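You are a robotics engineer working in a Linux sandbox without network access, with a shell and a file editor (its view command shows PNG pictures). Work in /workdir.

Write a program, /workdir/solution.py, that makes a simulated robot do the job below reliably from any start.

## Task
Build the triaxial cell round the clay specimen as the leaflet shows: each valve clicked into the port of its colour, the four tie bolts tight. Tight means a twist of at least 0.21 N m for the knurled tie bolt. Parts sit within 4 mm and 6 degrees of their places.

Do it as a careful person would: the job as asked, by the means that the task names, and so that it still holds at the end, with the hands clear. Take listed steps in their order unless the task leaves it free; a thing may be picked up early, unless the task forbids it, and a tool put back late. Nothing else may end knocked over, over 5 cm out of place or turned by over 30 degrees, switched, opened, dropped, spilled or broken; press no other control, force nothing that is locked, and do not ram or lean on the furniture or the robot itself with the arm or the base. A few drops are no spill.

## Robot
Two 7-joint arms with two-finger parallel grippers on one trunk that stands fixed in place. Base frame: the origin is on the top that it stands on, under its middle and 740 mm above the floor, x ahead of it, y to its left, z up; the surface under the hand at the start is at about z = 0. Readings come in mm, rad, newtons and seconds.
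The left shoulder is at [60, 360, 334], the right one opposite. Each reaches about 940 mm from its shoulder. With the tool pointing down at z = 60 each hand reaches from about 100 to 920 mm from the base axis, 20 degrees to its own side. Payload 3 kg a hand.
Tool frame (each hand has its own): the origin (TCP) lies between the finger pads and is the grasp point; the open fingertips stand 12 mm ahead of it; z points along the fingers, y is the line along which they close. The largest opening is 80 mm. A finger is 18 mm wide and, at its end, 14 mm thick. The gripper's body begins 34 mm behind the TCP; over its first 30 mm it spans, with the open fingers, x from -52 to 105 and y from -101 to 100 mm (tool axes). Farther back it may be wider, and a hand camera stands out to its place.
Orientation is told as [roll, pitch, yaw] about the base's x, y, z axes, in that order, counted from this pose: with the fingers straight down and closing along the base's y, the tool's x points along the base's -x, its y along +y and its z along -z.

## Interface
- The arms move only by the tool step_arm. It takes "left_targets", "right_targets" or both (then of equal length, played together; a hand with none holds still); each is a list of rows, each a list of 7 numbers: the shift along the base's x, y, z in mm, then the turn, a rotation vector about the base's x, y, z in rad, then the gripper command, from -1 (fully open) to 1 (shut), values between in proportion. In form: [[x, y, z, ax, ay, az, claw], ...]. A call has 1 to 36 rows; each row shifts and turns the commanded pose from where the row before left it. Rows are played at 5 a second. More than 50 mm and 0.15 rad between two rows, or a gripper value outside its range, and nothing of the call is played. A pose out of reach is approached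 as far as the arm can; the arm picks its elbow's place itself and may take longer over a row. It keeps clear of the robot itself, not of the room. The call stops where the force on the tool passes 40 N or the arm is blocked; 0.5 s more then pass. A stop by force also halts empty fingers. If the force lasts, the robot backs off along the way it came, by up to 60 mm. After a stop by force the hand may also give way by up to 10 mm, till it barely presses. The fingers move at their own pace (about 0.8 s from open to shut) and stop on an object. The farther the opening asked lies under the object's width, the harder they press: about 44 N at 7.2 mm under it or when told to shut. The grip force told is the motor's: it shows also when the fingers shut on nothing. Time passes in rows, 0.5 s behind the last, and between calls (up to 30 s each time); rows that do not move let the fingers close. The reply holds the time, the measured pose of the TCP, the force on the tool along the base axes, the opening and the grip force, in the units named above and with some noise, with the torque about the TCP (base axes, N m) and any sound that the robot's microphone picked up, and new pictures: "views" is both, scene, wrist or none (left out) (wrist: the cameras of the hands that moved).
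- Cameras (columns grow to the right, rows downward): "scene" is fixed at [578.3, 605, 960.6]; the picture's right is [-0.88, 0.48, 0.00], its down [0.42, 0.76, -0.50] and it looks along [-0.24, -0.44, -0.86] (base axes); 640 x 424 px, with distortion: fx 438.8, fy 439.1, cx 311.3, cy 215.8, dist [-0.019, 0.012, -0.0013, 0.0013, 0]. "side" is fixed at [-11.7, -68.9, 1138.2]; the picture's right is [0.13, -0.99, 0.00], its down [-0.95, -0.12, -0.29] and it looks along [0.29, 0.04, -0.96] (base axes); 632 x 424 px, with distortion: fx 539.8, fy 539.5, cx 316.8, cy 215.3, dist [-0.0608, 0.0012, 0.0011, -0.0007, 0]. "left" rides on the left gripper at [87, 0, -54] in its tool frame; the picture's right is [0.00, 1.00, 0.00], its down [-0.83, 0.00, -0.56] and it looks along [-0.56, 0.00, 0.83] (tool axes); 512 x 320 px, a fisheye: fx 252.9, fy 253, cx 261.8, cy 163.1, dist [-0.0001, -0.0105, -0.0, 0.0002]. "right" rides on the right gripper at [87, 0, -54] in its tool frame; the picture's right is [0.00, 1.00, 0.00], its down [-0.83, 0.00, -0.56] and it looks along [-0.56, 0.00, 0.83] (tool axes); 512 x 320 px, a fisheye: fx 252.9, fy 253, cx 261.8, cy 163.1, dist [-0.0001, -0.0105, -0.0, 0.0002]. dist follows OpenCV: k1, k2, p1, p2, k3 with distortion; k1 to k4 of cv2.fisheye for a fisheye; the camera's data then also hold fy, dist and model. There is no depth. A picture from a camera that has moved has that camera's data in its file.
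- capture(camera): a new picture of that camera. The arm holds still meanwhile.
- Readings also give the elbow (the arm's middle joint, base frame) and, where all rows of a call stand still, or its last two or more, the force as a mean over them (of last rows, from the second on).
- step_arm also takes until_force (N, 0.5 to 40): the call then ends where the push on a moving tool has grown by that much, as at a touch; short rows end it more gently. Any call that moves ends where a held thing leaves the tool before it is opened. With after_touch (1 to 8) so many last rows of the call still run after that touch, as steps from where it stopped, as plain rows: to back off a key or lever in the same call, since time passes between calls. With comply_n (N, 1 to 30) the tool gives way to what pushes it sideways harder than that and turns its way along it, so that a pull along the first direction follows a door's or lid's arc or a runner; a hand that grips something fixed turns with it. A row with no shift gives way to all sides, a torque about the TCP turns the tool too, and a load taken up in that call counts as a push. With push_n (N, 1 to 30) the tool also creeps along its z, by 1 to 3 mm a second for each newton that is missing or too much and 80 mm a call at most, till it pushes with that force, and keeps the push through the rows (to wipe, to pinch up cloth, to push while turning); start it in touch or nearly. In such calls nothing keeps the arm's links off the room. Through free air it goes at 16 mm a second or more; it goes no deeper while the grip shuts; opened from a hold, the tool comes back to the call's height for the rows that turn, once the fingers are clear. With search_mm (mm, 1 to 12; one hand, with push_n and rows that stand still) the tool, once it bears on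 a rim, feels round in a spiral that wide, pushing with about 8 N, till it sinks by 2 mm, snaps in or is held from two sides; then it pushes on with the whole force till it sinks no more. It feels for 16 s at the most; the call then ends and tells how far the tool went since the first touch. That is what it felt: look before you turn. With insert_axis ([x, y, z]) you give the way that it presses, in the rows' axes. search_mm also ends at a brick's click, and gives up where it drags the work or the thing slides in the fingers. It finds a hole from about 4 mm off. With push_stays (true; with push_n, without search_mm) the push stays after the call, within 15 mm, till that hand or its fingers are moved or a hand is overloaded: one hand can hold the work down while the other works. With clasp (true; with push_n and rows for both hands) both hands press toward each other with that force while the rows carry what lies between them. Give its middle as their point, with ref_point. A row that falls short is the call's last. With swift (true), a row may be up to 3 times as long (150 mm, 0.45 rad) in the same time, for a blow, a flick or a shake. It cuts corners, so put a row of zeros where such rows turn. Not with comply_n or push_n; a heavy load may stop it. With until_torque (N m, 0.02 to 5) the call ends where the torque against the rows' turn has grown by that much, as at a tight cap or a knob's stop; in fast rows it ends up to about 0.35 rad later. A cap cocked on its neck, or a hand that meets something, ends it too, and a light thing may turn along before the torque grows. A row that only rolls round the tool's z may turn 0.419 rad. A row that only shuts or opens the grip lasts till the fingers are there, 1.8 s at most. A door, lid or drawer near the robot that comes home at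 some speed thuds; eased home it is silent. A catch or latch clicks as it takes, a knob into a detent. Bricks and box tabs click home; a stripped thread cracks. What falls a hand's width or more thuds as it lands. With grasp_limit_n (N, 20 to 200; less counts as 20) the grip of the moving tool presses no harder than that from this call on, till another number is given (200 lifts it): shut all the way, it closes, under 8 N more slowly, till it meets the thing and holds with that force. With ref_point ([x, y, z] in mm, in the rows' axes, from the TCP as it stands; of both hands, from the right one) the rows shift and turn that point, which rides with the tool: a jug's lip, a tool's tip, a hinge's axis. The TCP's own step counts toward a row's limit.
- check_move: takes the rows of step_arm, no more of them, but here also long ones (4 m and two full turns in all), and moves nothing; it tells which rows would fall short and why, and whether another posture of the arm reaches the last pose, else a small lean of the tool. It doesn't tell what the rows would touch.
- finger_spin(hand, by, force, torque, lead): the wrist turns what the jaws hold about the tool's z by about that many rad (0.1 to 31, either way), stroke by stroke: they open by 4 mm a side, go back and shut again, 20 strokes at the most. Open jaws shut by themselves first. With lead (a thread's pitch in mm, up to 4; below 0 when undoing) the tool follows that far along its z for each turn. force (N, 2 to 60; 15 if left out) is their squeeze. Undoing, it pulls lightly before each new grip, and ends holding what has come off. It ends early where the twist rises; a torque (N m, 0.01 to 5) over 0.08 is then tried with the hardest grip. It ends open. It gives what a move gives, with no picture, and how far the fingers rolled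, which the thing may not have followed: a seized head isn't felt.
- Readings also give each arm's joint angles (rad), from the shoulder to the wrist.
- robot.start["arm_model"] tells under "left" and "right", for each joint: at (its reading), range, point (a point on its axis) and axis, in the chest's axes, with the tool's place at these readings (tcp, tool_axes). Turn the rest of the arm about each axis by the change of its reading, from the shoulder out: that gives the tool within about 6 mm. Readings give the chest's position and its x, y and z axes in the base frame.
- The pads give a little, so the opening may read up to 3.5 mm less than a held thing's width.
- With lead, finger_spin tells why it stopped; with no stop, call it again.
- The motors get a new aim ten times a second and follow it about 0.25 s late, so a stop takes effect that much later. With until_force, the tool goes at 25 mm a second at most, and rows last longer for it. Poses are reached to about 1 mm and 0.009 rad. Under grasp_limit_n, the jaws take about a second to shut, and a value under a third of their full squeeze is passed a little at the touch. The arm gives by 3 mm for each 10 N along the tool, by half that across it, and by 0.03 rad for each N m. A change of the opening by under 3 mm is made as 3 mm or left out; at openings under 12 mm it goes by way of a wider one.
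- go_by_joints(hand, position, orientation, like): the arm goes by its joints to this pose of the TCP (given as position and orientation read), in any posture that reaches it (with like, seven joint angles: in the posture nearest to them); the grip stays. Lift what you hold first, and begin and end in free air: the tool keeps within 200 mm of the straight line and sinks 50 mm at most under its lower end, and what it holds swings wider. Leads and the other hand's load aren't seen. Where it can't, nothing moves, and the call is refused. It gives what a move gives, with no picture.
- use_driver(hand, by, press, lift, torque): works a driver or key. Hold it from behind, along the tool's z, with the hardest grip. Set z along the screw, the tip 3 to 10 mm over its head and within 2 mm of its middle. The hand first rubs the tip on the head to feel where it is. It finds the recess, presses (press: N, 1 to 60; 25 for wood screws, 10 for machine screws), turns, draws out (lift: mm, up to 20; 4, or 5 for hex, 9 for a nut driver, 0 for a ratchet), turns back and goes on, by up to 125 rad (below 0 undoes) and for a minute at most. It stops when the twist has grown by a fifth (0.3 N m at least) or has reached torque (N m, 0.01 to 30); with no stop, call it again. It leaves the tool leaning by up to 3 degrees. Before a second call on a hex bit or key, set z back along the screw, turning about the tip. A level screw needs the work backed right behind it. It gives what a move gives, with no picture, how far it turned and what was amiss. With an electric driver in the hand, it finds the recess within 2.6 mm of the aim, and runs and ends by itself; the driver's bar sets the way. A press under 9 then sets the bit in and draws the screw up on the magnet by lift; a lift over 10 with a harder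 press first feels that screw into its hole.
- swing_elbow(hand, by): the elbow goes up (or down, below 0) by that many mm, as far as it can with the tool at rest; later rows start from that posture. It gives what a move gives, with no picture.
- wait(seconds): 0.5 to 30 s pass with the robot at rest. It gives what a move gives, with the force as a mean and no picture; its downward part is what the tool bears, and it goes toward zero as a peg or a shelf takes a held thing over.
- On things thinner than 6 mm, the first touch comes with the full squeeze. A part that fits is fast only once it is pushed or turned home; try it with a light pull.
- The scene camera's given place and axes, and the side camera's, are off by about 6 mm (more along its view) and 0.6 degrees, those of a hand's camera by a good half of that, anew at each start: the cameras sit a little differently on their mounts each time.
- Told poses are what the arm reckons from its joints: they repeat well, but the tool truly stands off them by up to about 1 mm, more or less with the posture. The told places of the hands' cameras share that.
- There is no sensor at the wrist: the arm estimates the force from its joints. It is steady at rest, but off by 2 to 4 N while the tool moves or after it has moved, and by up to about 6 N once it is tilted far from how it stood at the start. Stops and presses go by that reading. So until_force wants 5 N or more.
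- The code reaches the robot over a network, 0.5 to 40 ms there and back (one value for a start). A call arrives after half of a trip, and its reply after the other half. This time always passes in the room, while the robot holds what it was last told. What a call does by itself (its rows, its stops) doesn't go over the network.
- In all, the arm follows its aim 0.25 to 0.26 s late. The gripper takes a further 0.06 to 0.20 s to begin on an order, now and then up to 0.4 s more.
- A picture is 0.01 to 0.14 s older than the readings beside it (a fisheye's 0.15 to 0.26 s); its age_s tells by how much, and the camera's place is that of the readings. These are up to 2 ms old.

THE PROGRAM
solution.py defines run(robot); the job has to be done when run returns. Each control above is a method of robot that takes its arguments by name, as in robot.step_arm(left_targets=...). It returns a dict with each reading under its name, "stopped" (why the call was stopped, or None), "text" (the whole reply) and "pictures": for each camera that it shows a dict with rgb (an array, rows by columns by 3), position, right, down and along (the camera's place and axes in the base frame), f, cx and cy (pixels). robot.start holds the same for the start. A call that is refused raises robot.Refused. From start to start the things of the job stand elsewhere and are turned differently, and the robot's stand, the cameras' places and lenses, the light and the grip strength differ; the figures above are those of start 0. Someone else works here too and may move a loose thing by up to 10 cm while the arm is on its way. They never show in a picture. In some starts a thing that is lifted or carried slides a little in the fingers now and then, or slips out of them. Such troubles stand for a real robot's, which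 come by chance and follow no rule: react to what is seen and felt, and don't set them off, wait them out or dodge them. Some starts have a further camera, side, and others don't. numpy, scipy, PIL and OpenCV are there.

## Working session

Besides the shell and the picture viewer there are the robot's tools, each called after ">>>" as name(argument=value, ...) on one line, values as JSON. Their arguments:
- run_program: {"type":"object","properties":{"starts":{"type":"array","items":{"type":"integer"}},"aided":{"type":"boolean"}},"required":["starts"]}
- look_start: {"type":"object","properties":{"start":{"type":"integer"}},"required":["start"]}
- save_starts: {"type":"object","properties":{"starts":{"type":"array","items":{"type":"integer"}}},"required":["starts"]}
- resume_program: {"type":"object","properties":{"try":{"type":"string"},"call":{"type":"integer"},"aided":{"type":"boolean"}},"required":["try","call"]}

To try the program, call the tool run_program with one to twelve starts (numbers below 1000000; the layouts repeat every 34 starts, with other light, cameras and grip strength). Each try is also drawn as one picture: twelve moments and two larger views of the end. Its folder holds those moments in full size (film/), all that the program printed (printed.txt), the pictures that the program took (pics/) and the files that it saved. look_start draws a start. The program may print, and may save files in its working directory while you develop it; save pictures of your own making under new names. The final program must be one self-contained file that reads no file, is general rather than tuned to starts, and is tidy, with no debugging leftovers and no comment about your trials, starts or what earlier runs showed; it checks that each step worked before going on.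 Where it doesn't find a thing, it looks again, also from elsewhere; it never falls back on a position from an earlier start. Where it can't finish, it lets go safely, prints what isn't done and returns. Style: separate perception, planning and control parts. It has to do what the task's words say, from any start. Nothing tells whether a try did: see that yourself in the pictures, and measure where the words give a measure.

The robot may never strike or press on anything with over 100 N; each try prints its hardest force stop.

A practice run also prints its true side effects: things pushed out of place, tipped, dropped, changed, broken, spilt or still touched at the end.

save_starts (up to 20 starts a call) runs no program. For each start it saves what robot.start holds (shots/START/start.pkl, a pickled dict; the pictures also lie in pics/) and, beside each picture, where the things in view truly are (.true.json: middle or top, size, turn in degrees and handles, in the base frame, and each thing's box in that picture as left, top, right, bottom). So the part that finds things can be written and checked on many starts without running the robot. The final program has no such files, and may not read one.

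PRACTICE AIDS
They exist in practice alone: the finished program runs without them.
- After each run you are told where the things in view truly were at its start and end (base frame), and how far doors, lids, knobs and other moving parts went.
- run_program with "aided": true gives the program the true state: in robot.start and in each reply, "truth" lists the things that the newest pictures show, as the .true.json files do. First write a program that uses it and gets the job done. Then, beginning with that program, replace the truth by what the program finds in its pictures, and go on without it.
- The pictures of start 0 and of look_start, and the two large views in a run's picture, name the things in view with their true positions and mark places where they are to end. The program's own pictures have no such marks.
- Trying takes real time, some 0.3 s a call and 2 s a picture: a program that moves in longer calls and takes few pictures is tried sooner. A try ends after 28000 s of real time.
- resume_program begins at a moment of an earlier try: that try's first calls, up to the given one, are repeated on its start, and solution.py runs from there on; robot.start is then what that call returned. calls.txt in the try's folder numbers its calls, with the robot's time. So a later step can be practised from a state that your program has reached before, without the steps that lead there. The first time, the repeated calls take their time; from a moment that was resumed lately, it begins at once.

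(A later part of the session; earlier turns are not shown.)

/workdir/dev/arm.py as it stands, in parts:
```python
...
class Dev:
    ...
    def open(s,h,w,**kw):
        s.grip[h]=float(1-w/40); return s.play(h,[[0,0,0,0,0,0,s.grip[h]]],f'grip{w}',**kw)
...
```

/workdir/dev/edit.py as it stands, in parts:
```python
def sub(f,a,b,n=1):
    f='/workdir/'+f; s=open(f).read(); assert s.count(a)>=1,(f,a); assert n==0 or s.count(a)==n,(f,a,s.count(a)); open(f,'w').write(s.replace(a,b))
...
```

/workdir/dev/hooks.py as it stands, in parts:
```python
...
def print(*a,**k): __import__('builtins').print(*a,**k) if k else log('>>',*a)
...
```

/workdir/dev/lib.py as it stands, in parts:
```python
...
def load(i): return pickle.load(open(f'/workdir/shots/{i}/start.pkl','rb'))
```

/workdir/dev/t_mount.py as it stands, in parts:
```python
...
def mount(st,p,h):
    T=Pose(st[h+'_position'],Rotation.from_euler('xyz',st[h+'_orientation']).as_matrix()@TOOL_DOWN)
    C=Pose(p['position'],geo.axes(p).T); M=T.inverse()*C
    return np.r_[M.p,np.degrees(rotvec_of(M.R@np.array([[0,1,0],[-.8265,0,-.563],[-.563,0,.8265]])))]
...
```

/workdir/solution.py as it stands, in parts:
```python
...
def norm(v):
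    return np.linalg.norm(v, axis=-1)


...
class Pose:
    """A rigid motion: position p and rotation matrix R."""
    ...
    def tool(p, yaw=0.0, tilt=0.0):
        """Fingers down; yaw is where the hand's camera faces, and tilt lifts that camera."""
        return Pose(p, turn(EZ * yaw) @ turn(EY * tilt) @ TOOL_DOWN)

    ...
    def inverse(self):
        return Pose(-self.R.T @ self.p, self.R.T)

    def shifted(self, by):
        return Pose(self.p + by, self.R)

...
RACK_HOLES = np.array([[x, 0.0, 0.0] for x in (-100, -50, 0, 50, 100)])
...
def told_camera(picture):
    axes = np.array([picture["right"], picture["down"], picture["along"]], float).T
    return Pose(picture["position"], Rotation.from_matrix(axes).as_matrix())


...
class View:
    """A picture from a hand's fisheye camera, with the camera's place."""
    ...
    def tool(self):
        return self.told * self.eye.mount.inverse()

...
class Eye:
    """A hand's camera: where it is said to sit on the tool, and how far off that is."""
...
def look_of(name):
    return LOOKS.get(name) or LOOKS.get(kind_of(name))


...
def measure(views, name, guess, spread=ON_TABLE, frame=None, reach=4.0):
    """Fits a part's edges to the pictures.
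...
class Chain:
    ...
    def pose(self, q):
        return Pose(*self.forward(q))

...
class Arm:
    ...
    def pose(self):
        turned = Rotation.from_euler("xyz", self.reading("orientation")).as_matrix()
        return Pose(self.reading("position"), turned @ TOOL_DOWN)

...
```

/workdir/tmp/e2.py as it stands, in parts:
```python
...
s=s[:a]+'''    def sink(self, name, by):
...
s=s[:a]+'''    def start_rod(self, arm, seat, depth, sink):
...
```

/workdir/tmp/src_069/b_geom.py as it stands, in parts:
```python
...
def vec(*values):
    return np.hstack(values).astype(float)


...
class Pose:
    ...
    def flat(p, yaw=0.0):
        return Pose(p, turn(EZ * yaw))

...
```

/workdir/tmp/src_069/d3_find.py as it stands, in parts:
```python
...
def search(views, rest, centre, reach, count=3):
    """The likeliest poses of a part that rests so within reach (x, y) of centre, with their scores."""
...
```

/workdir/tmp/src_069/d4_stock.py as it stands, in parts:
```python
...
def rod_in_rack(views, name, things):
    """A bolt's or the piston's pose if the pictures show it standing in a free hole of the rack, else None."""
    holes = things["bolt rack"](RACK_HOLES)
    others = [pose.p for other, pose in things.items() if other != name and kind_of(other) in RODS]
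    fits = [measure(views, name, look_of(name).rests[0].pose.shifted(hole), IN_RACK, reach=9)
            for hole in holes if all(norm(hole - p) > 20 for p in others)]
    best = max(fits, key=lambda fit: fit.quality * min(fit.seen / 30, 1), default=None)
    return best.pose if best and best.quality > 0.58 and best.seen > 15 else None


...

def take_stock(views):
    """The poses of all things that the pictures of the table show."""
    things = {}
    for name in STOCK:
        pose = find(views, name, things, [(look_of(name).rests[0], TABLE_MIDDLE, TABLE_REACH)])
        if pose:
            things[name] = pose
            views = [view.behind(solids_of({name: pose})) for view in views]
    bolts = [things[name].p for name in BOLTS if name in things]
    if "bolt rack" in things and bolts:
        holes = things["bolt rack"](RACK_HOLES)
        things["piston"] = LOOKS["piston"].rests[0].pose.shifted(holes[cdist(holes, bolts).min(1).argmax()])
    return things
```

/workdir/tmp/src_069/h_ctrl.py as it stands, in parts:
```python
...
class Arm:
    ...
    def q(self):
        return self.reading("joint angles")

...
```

View /workdir/tmp/c.png

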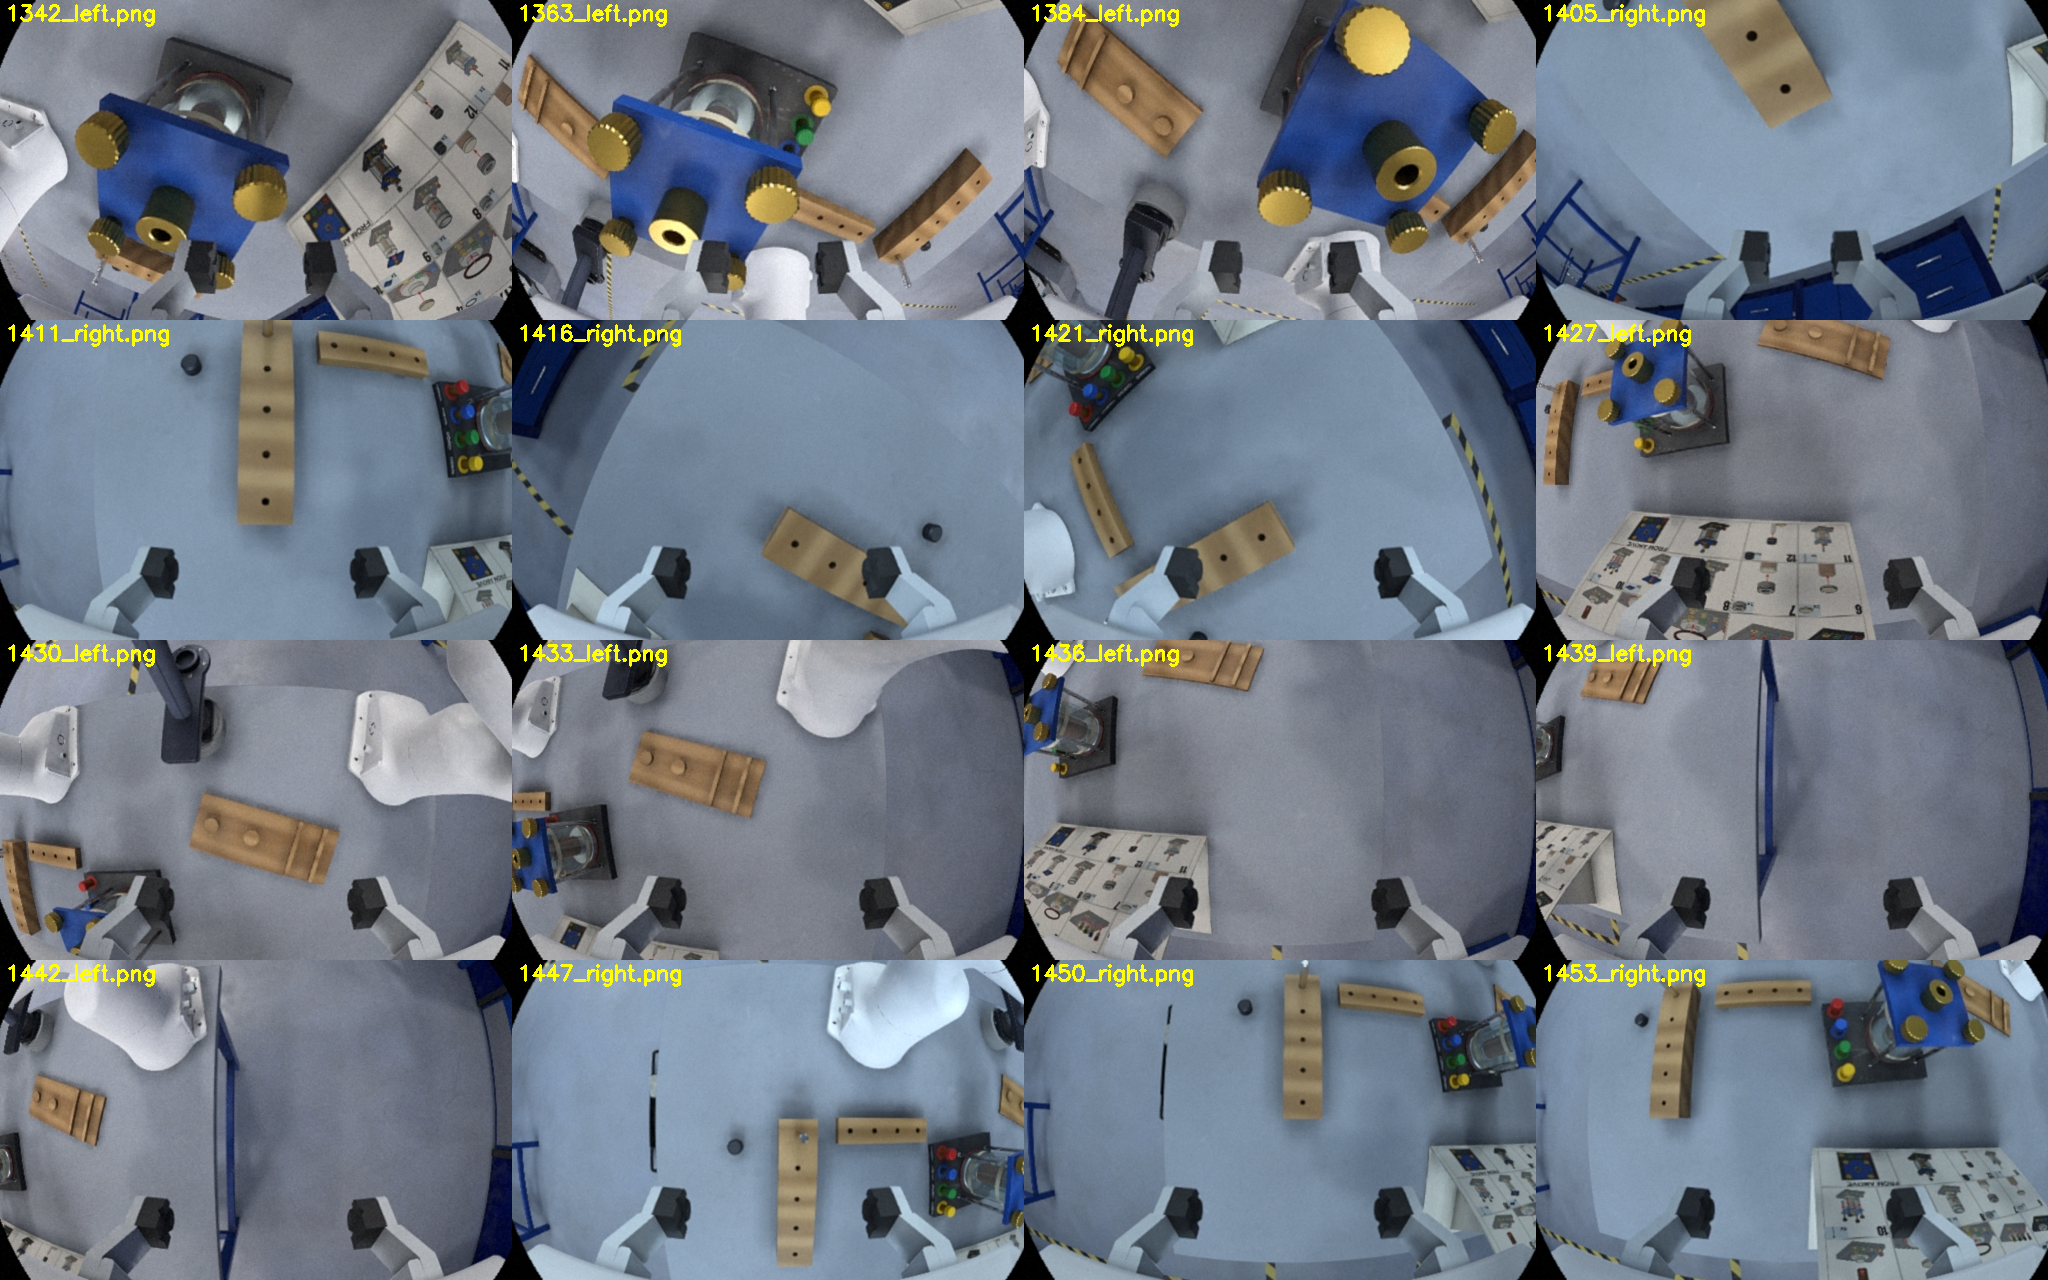

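```bash
cd /workdir; cat > tmp/e.py <<'EOF'
import sys
sys.path.insert(0,'/workdir/dev')
from edit import *
sub('src/d4_stock.py','''    """A bolt's or the piston's pose if the pictures show it standing in a free hole of the rack, else None."""
    holes = things["bolt rack"](RACK_HOLES)
''','''    """A bolt's or the piston's pose if the pictures show it standing in a free hole of the rack, else None.

    The row of holes looks much the same when it is shifted by one, so it is followed one hole beyond each end.
    """
    holes = things["bolt rack"](np.vstack([RACK_HOLES, 2 * RACK_HOLES[[0, -1]] - RACK_HOLES[[1, -2]]]))
''')
EOF
python3 tmp/e.py; ./build.sh; grep -n "RACK_HOLES =\|IN_RACK" src/*.py; grep -n "class Eye" -A12 src/*.py; cat > tmp/p.py <<'EOF'
import sys, json, glob, re, numpy as np, cv2, time, types
sys.path.insert(0,'/workdir')
import solution as s
d='runs/069_start178/pics/'
def view(n):
    p=json.load(open(d+n+'.json')); p['rgb']=cv2.imread(d+n+'.png')[...,::-1].copy()
    for k in ('position','right','down','along'): p[k]=np.array(p[k])
    R=np.array([[0,1,0],[-.83,0,-.56],[-.56,0,.83]]).T; R=R/np.linalg.norm(R,axis=0)
    eye=types.SimpleNamespace(correction=s.Pose(np.zeros(3)),mount=s.Pose(np.array([87.,0,-54]),R))
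    try: eye=s.Eye(p, s.told_camera(p)*eye.mount.inverse())
    except Exception as e: pass
    return s.View(p,eye,80,[])
v=view('1405_right'); print('tcp',v.tool.p.round())
for names in (['1411_right','1416_right','1421_right'],[f'{k}_left' for k in (1427,1430,1433,1436,1439,1442)]+[f'{k}_right' for k in (1447,1450,1453,1456,1459,1462)]):
    vs=[view(n) for n in names]
    for x in (201,251,301,351,401,451,501,551):
        f=s.measure(vs,'piston',s.look_of('piston').rests[0].pose.shifted(np.array([x,-513-(x-251)*0.012,0])),s.IN_RACK,reach=9)
        print(x,f.pose.p.round(1),round(f.quality,2),round(float(f.seen)))
EOF
timeout 40 python3 tmp/p.py
```

```text
3107 solution.py
src/c_parts.py:14:RACK_HOLES = np.array([[x, 0.0, 0.0] for x in (-100, -50, 0, 50, 100)])
src/d3_find.py:112:ON_TABLE, ASKEW, IN_RACK = vec(20, 20, 0, 0, 0, 0.3), vec(20, 20, 8, 0.08, 0.08, 0.3), vec(1, 1, 0, 0.03, 0.03, 0)
src/d4_stock.py:96:    fits = [measure(views, name, look_of(name).rests[0].pose.shifted(hole), IN_RACK, reach=9)
src/d1_view.py:164:class Eye:
src/d1_view.py-165-    """A hand's camera: where it is said to sit on the tool, and how far off that is."""
src/d1_view.py-166-
src/d1_view.py-167-    def __init__(self):
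src/d1_view.py-168-        self.mounts = []
src/d1_view.py-169-        self.correction, self.calibrated = Pose(), False
src/d1_view.py-170-        self.white = np.ones(3)
src/d1_view.py-171-
src/d1_view.py-172-    def note(self, tool, picture):
src/d1_view.py-173-        self.mounts.append(tool.inverse() * told_camera(picture))
src/d1_view.py-174-        turns = Rotation.from_matrix([m.R for m in self.mounts])
src/d1_view.py-175-        self.mount = Pose(np.mean([m.p for m in self.mounts], 0), turns.mean().as_matrix())
src/d1_view.py-176-
Traceback (most recent call last):
  File "/workdir/tmp/p.py", line 13, in <module>
    v=view('1405_right'); print('tcp',v.tool.p.round())
  File "/workdir/tmp/p.py", line 12, in view
    return s.View(p,eye,80,[])
           ~~~~~~^^^^^^^^^^^^^
  File "/workdir/solution.py", line 282, in __init__
    self.depth = self._free_depth(opening, robot_spheres)
                 ~~~~~~~~~~~~~~~~^^^^^^^^^^^^^^^^^^^^^^^^
  File "/workdir/solution.py", line 309, in _free_depth
    for block in np.sort(gripper_blocks(opening)) + vec(-1, 1) * (0 if self.eye.calibrated else 5):
                                                                       ^^^^^^^^^^^^^^^^^^^
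AttributeError: 'types.SimpleNamespace' object has no attribute 'calibrated'
```

```bash
cd /workdir; python3 - <<'EOF'
s=open('tmp/p.py').read()
i=s.index("    eye=types"); k=s.index("    return s.View")
s=s[:i]+"    eye=s.Eye(); eye.mount=s.Pose(np.array([87.,0,-54]),R)\n"+s[k:]
open('tmp/p.py','w').write(s)
EOF
timeout 40 python3 tmp/p.py
```

```text
tcp [ 480. -519.  187.]
201 [ 201.  -512.4    6. ] 0.0 0
251 [ 251.1 -512.6    6. ] 0.56 32
301 [ 300.9 -513.5    6. ] 0.25 71
351 [ 350.8 -514.9    6. ] 0.14 78
401 [ 400.5 -513.3    6. ] 0.19 146
451 [ 452.3 -516.8    6. ] 0.2 234
501 [ 500.4 -515.9    6. ] 0.1 234
551 [ 551.  -516.4    6. ] 0.02 207
201 [ 200.9 -511.8    6. ] 0.13 261
251 [ 249.3 -512.2    6. ] 0.65 322
301 [ 300.9 -514.8    6. ] 0.25 337
351 [ 350.9 -513.3    6. ] 0.22 268
401 [ 401.4 -514.2    6. ] 0.18 237
451 [ 451.3 -514.6    6. ] 0.21 195
501 [ 500.5 -515.8    6. ] 0.07 180
551 [ 551.  -516.7    6. ] 0.01 166
```

```bash
cd /workdir; python3 - <<'EOF'
s=open('tmp/p.py').read()
s=s[:s.index("v=view('1405_right')")]+'''
fs=sorted([f.split('/')[-1][:-4] for f in glob.glob(d+'*.png')], key=lambda f:int(re.match(r'\\d+',f).group()))
fs=[f for f in fs if 'left' in f or 'right' in f][:14]; print(fs)
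for vs in ([view(n) for n in fs[:12]],):
    look=s.look_of('bolt rack')
    for sc,p in s.search(vs,look.rests[0],np.array([350,-513,0.]),200,count=4):
        f=s.measure(vs,'bolt rack',p,s.ON_TABLE,reach=4); print(round(sc,2),p.p.round(),f.pose.p.round(1),round(np.degrees(f.pose.yaw),1),round(f.quality,2))
    th={'bolt rack':s.Pose.flat(s.vec(401,-515,0),-0.012)}
    vs=[view(f'{k}_left') for k in (1427,1430,1433,1436,1439,1442)]+[view(f'{k}_right') for k in (1447,1450,1453,1456,1459,1462)]
    r=s.rod_in_rack(vs,'piston',th); print(r and r.p)
'''
open('tmp/q.py','w').write(s)
EOF
timeout 40 python3 tmp/q.py; grep -n "def grasps" -A22 src/f_plan.py; grep -n "def entry\|def way_to_grasp\|def look_pose\|LOOK_" src/f_plan.py
```

```text
['000_left', '000_right', '006_left', '009_left', '013_left', '016_left', '020_left', '024_left', '029_right', '033_right', '036_right', '040_right', '043_right', '047_right']
0.45 [ 356. -515.    0.] [ 360.  -515.2    0. ] -0.9 0.64
0.36 [ 323. -515.    0.] [ 324.2 -514.7    0. ] -0.9 0.59
0.35 [ 386. -515.    0.] [ 384.9 -515.7    0. ] -1.0 0.56
0.35 [ 401. -515.    0.] [ 400.7 -515.9    0. ] -1.0 0.5
[ 249.22945902 -512.29168201    6.        ]
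```

```bash
cd /workdir; cat > tmp/e.py <<'EOF'
import sys
sys.path.insert(0,'/workdir/dev')
from edit import *
sub('src/d4_stock.py','''def take_stock(views):
''','''def under_bolts(rack, bolts):
    """The rack's pose, slid along its length until its holes lie under the bolts."""
    holes, along = rack(RACK_HOLES), rack.R[:, 0]
    return rack.shifted(np.median((np.array(bolts) - holes[cdist(bolts, holes).argmin(1)]) @ along) * along)


def take_stock(views):
''')
sub('src/d4_stock.py','''and bolts:
        holes =''','''and bolts:
        things["bolt rack"] = under_bolts(things["bolt rack"], bolts)
        holes =''')
EOF
python3 tmp/e.py && ./build.sh; awk 'length>120' solution.py | wc -l; python3 -c "
import solution as s, numpy as np
b=[s.vec(x,-514,12) for x in (301,351,401,451)]
for x in (351,360,385,324):
  for yaw in (0,np.pi): print(s.under_bolts(s.Pose.flat(s.vec(x,-515,0),yaw),b).p.round(1), end=' ')
print(s.under_bolts(s.Pose.flat(s.vec(351,-515,0),0),b[:1]).p)
"; diff -r tmp/src_069 src; md5sum solution.py
```

```text
3114 solution.py
0
[ 351. -515.    0.] [ 351. -515.    0.] [ 351. -515.    0.] [ 351. -515.    0.] [ 401. -515.    0.] [ 401. -515.    0.] [ 301. -515.    0.] [ 301. -515.    0.] [ 351. -515.    0.]
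diff -r tmp/src_069/d4_stock.py src/d4_stock.py
90,91c90,94
<     """A bolt's or the piston's pose if the pictures show it standing in a free hole of the rack, else None."""
<     holes = things["bolt rack"](RACK_HOLES)
---
>     """A bolt's or the piston's pose if the pictures show it standing in a free hole of the rack, else None.
> 
>     The row of holes looks much the same when it is shifted by one, so it is followed one hole beyond each end.
>     """
>     holes = things["bolt rack"](np.vstack([RACK_HOLES, 2 * RACK_HOLES[[0, -1]] - RACK_HOLES[[1, -2]]]))
124a128,133
> def under_bolts(rack, bolts):
>     """The rack's pose, slid along its length until its holes lie under the bolts."""
>     holes, along = rack(RACK_HOLES), rack.R[:, 0]
>     return rack.shifted(np.median((np.array(bolts) - holes[cdist(bolts, holes).argmin(1)]) @ along) * along)
> 
> 
134a144
>         things["bolt rack"] = under_bolts(things["bolt rack"], bolts)
7893681db9ea51f90e892d89bfa9cf64  solution.py
```

>>> run_program(starts=[178,181])

```text
start 178: the program ran to its end; ended at 1975 s after 1416 calls; force stops 0; side effects: none; picture: runs/070_start178/film.png
truly, at the start (base frame, mm): cell base middle [337.0, -152.0, 22.0], turned 10.0 degrees; porous stone middle [186.0, 96.0, 20.0], turned -106.0 degrees; porous stone middle [167.0, 28.0, 20.0], turned -106.0 degrees; clay specimen middle [478.0, -49.0, 38.0], turned 78.0 degrees; specimen top cap middle [324.0, 9.0, 11.0], turned -120.0 degrees; seal ring middle [212.0, 187.0, 20.0], turned -106.0 degrees; clear chamber middle [435.0, 183.0, 70.0], turned -12.0 degrees; top plate middle [435.0, -341.0, 23.0], turned 97.0 degrees; loading piston middle [251.0, -513.0, 64.0], turned -91.0 degrees; piston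 anvil middle [272.0, -615.0, 11.0], turned 156.0 degrees; red valve middle [304.0, -454.0, 9.0], turned -99.0 degrees; blue valve middle [192.0, -150.0, 9.0], turned -169.0 degrees; green valve middle [181.0, -214.0, 9.0], turned -166.0 degrees; yellow valve middle [319.0, -389.0, 9.0], turned -6.0 degrees; knurled tie bolt middle [301.0, -514.0, 102.0], turned -91.0 degrees; knurled tie bolt middle [351.0, -514.0, 102.0], turned -91.0 degrees
truly, at the end (base frame, mm): cell base middle [335.0, -151.0, 22.0], turned 8.0 degrees; porous stone middle [331.0, -128.0, 47.0], turned -136.0 degrees; porous stone middle [332.0, -127.0, 129.0], turned 177.0 degrees; clay specimen middle [331.0, -127.0, 88.0], turned 76.0 degrees; specimen top cap middle [332.0, -127.0, 143.0], turned -136.0 degrees; seal ring middle [331.0, -127.0, 24.0], turned 72.0 degrees; clear chamber middle [332.0, -128.0, 97.0], turned -28.0 degrees; top plate middle [332.0, -127.0, 184.0], turned 98.0 degrees; loading piston middle [331.0, -128.0, 206.0], turned -73.0 degrees; piston anvil middle [331.0, -128.0, 263.0], turned -143.0 degrees; red valve middle [288.0, -226.0, 35.0], turned -89.0 degrees; blue valve middle [326.0, -221.0, 36.0], turned 104.0 degrees; green valve middle [363.0, -216.0, 36.0], turned 132.0 degrees; yellow valve middle [401.0, -210.0, 35.0], turned 163.0 degrees; knurled tie bolt middle [381.0, -165.0, 107.0], turned 16.0 degrees; knurled tie bolt middle [282.0, -90.0, 107.0], turned -20.0 degrees
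Trouble: the plate sits 2.1 mm off.
Trouble: the plate sits 2.7 mm off.
Trouble: the piston is not where it was.
The cell is built.

start 181: the program ran to its end; ended at 1939 s after 1394 calls; force stops 1, the hardest at 40 N; side effects: none; picture: runs/070_start181/film.png
truly, at the start (base frame, mm): cell base middle [400.0, 132.0, 22.0], turned -17.0 degrees; porous stone middle [360.0, 383.0, 20.0], turned -91.0 degrees; porous stone middle [359.0, 313.0, 20.0], turned -91.0 degrees; clay specimen middle [181.0, 545.0, 38.0], turned 116.0 degrees; specimen top cap middle [478.0, 315.0, 11.0], turned 35.0 degrees; seal ring middle [361.0, 478.0, 20.0], turned -91.0 degrees; clear chamber middle [507.0, 542.0, 70.0], turned 65.0 degrees; top plate middle [380.0, -71.0, 23.0], turned 24.0 degrees; loading piston middle [231.0, -220.0, 64.0], turned -86.0 degrees; piston anvil middle [345.0, -332.0, 11.0], turned -88.0 degrees; red valve middle [498.0, -36.0, 9.0], turned -172.0 degrees; blue valve middle [146.0, -165.0, 9.0], turned -158.0 degrees; green valve middle [218.0, 180.0, 9.0], turned -78.0 degrees; yellow valve middle [447.0, -282.0, 9.0], turned -68.0 degrees; knurled tie bolt middle [281.0, -216.0, 102.0], turned -86.0 degrees; knurled tie bolt middle [331.0, -213.0, 102.0], turned -86.0 degrees
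truly, at the end (base frame, mm): cell base middle [398.0, 133.0, 22.0], turned -18.0 degrees; porous stone middle [405.0, 156.0, 47.0], turned -167.0 degrees; porous stone middle [405.0, 156.0, 129.0], turned -95.0 degrees; clay specimen middle [406.0, 155.0, 88.0], turned -169.0 degrees; specimen top cap middle [405.0, 156.0, 143.0], turned 20.0 degrees; seal ring middle [405.0, 156.0, 24.0], turned -134.0 degrees; clear chamber middle [406.0, 156.0, 97.0], turned -9.0 degrees; top plate middle [405.0, 156.0, 184.0], turned 71.0 degrees; loading piston middle [405.0, 156.0, 206.0], turned -42.0 degrees; piston anvil middle [406.0, 156.0, 262.0], turned -58.0 degrees; red valve middle [323.0, 86.0, 35.0], turned -151.0 degrees; blue valve middle [359.0, 75.0, 35.0], turned -166.0 degrees; green valve middle [395.0, 63.0, 35.0], turned 179.0 degrees; yellow valve middle [431.0, 51.0, 35.0], turned -118.0 degrees; knurled tie bolt middle [377.0, 212.0, 107.0], turned -100.0 degrees; knurled tie bolt middle [434.0, 100.0, 107.0], turned -112.0 degrees
Trouble: the right hand was stopped: stopped in row 4 (right hand): the held thing left the tool; the commanded pose is now the measured one.
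Trouble: the right hand was stopped: stopped in row 2 (right hand): the held thing left the tool; the commanded pose is now the measured one.
The cell is built.
```

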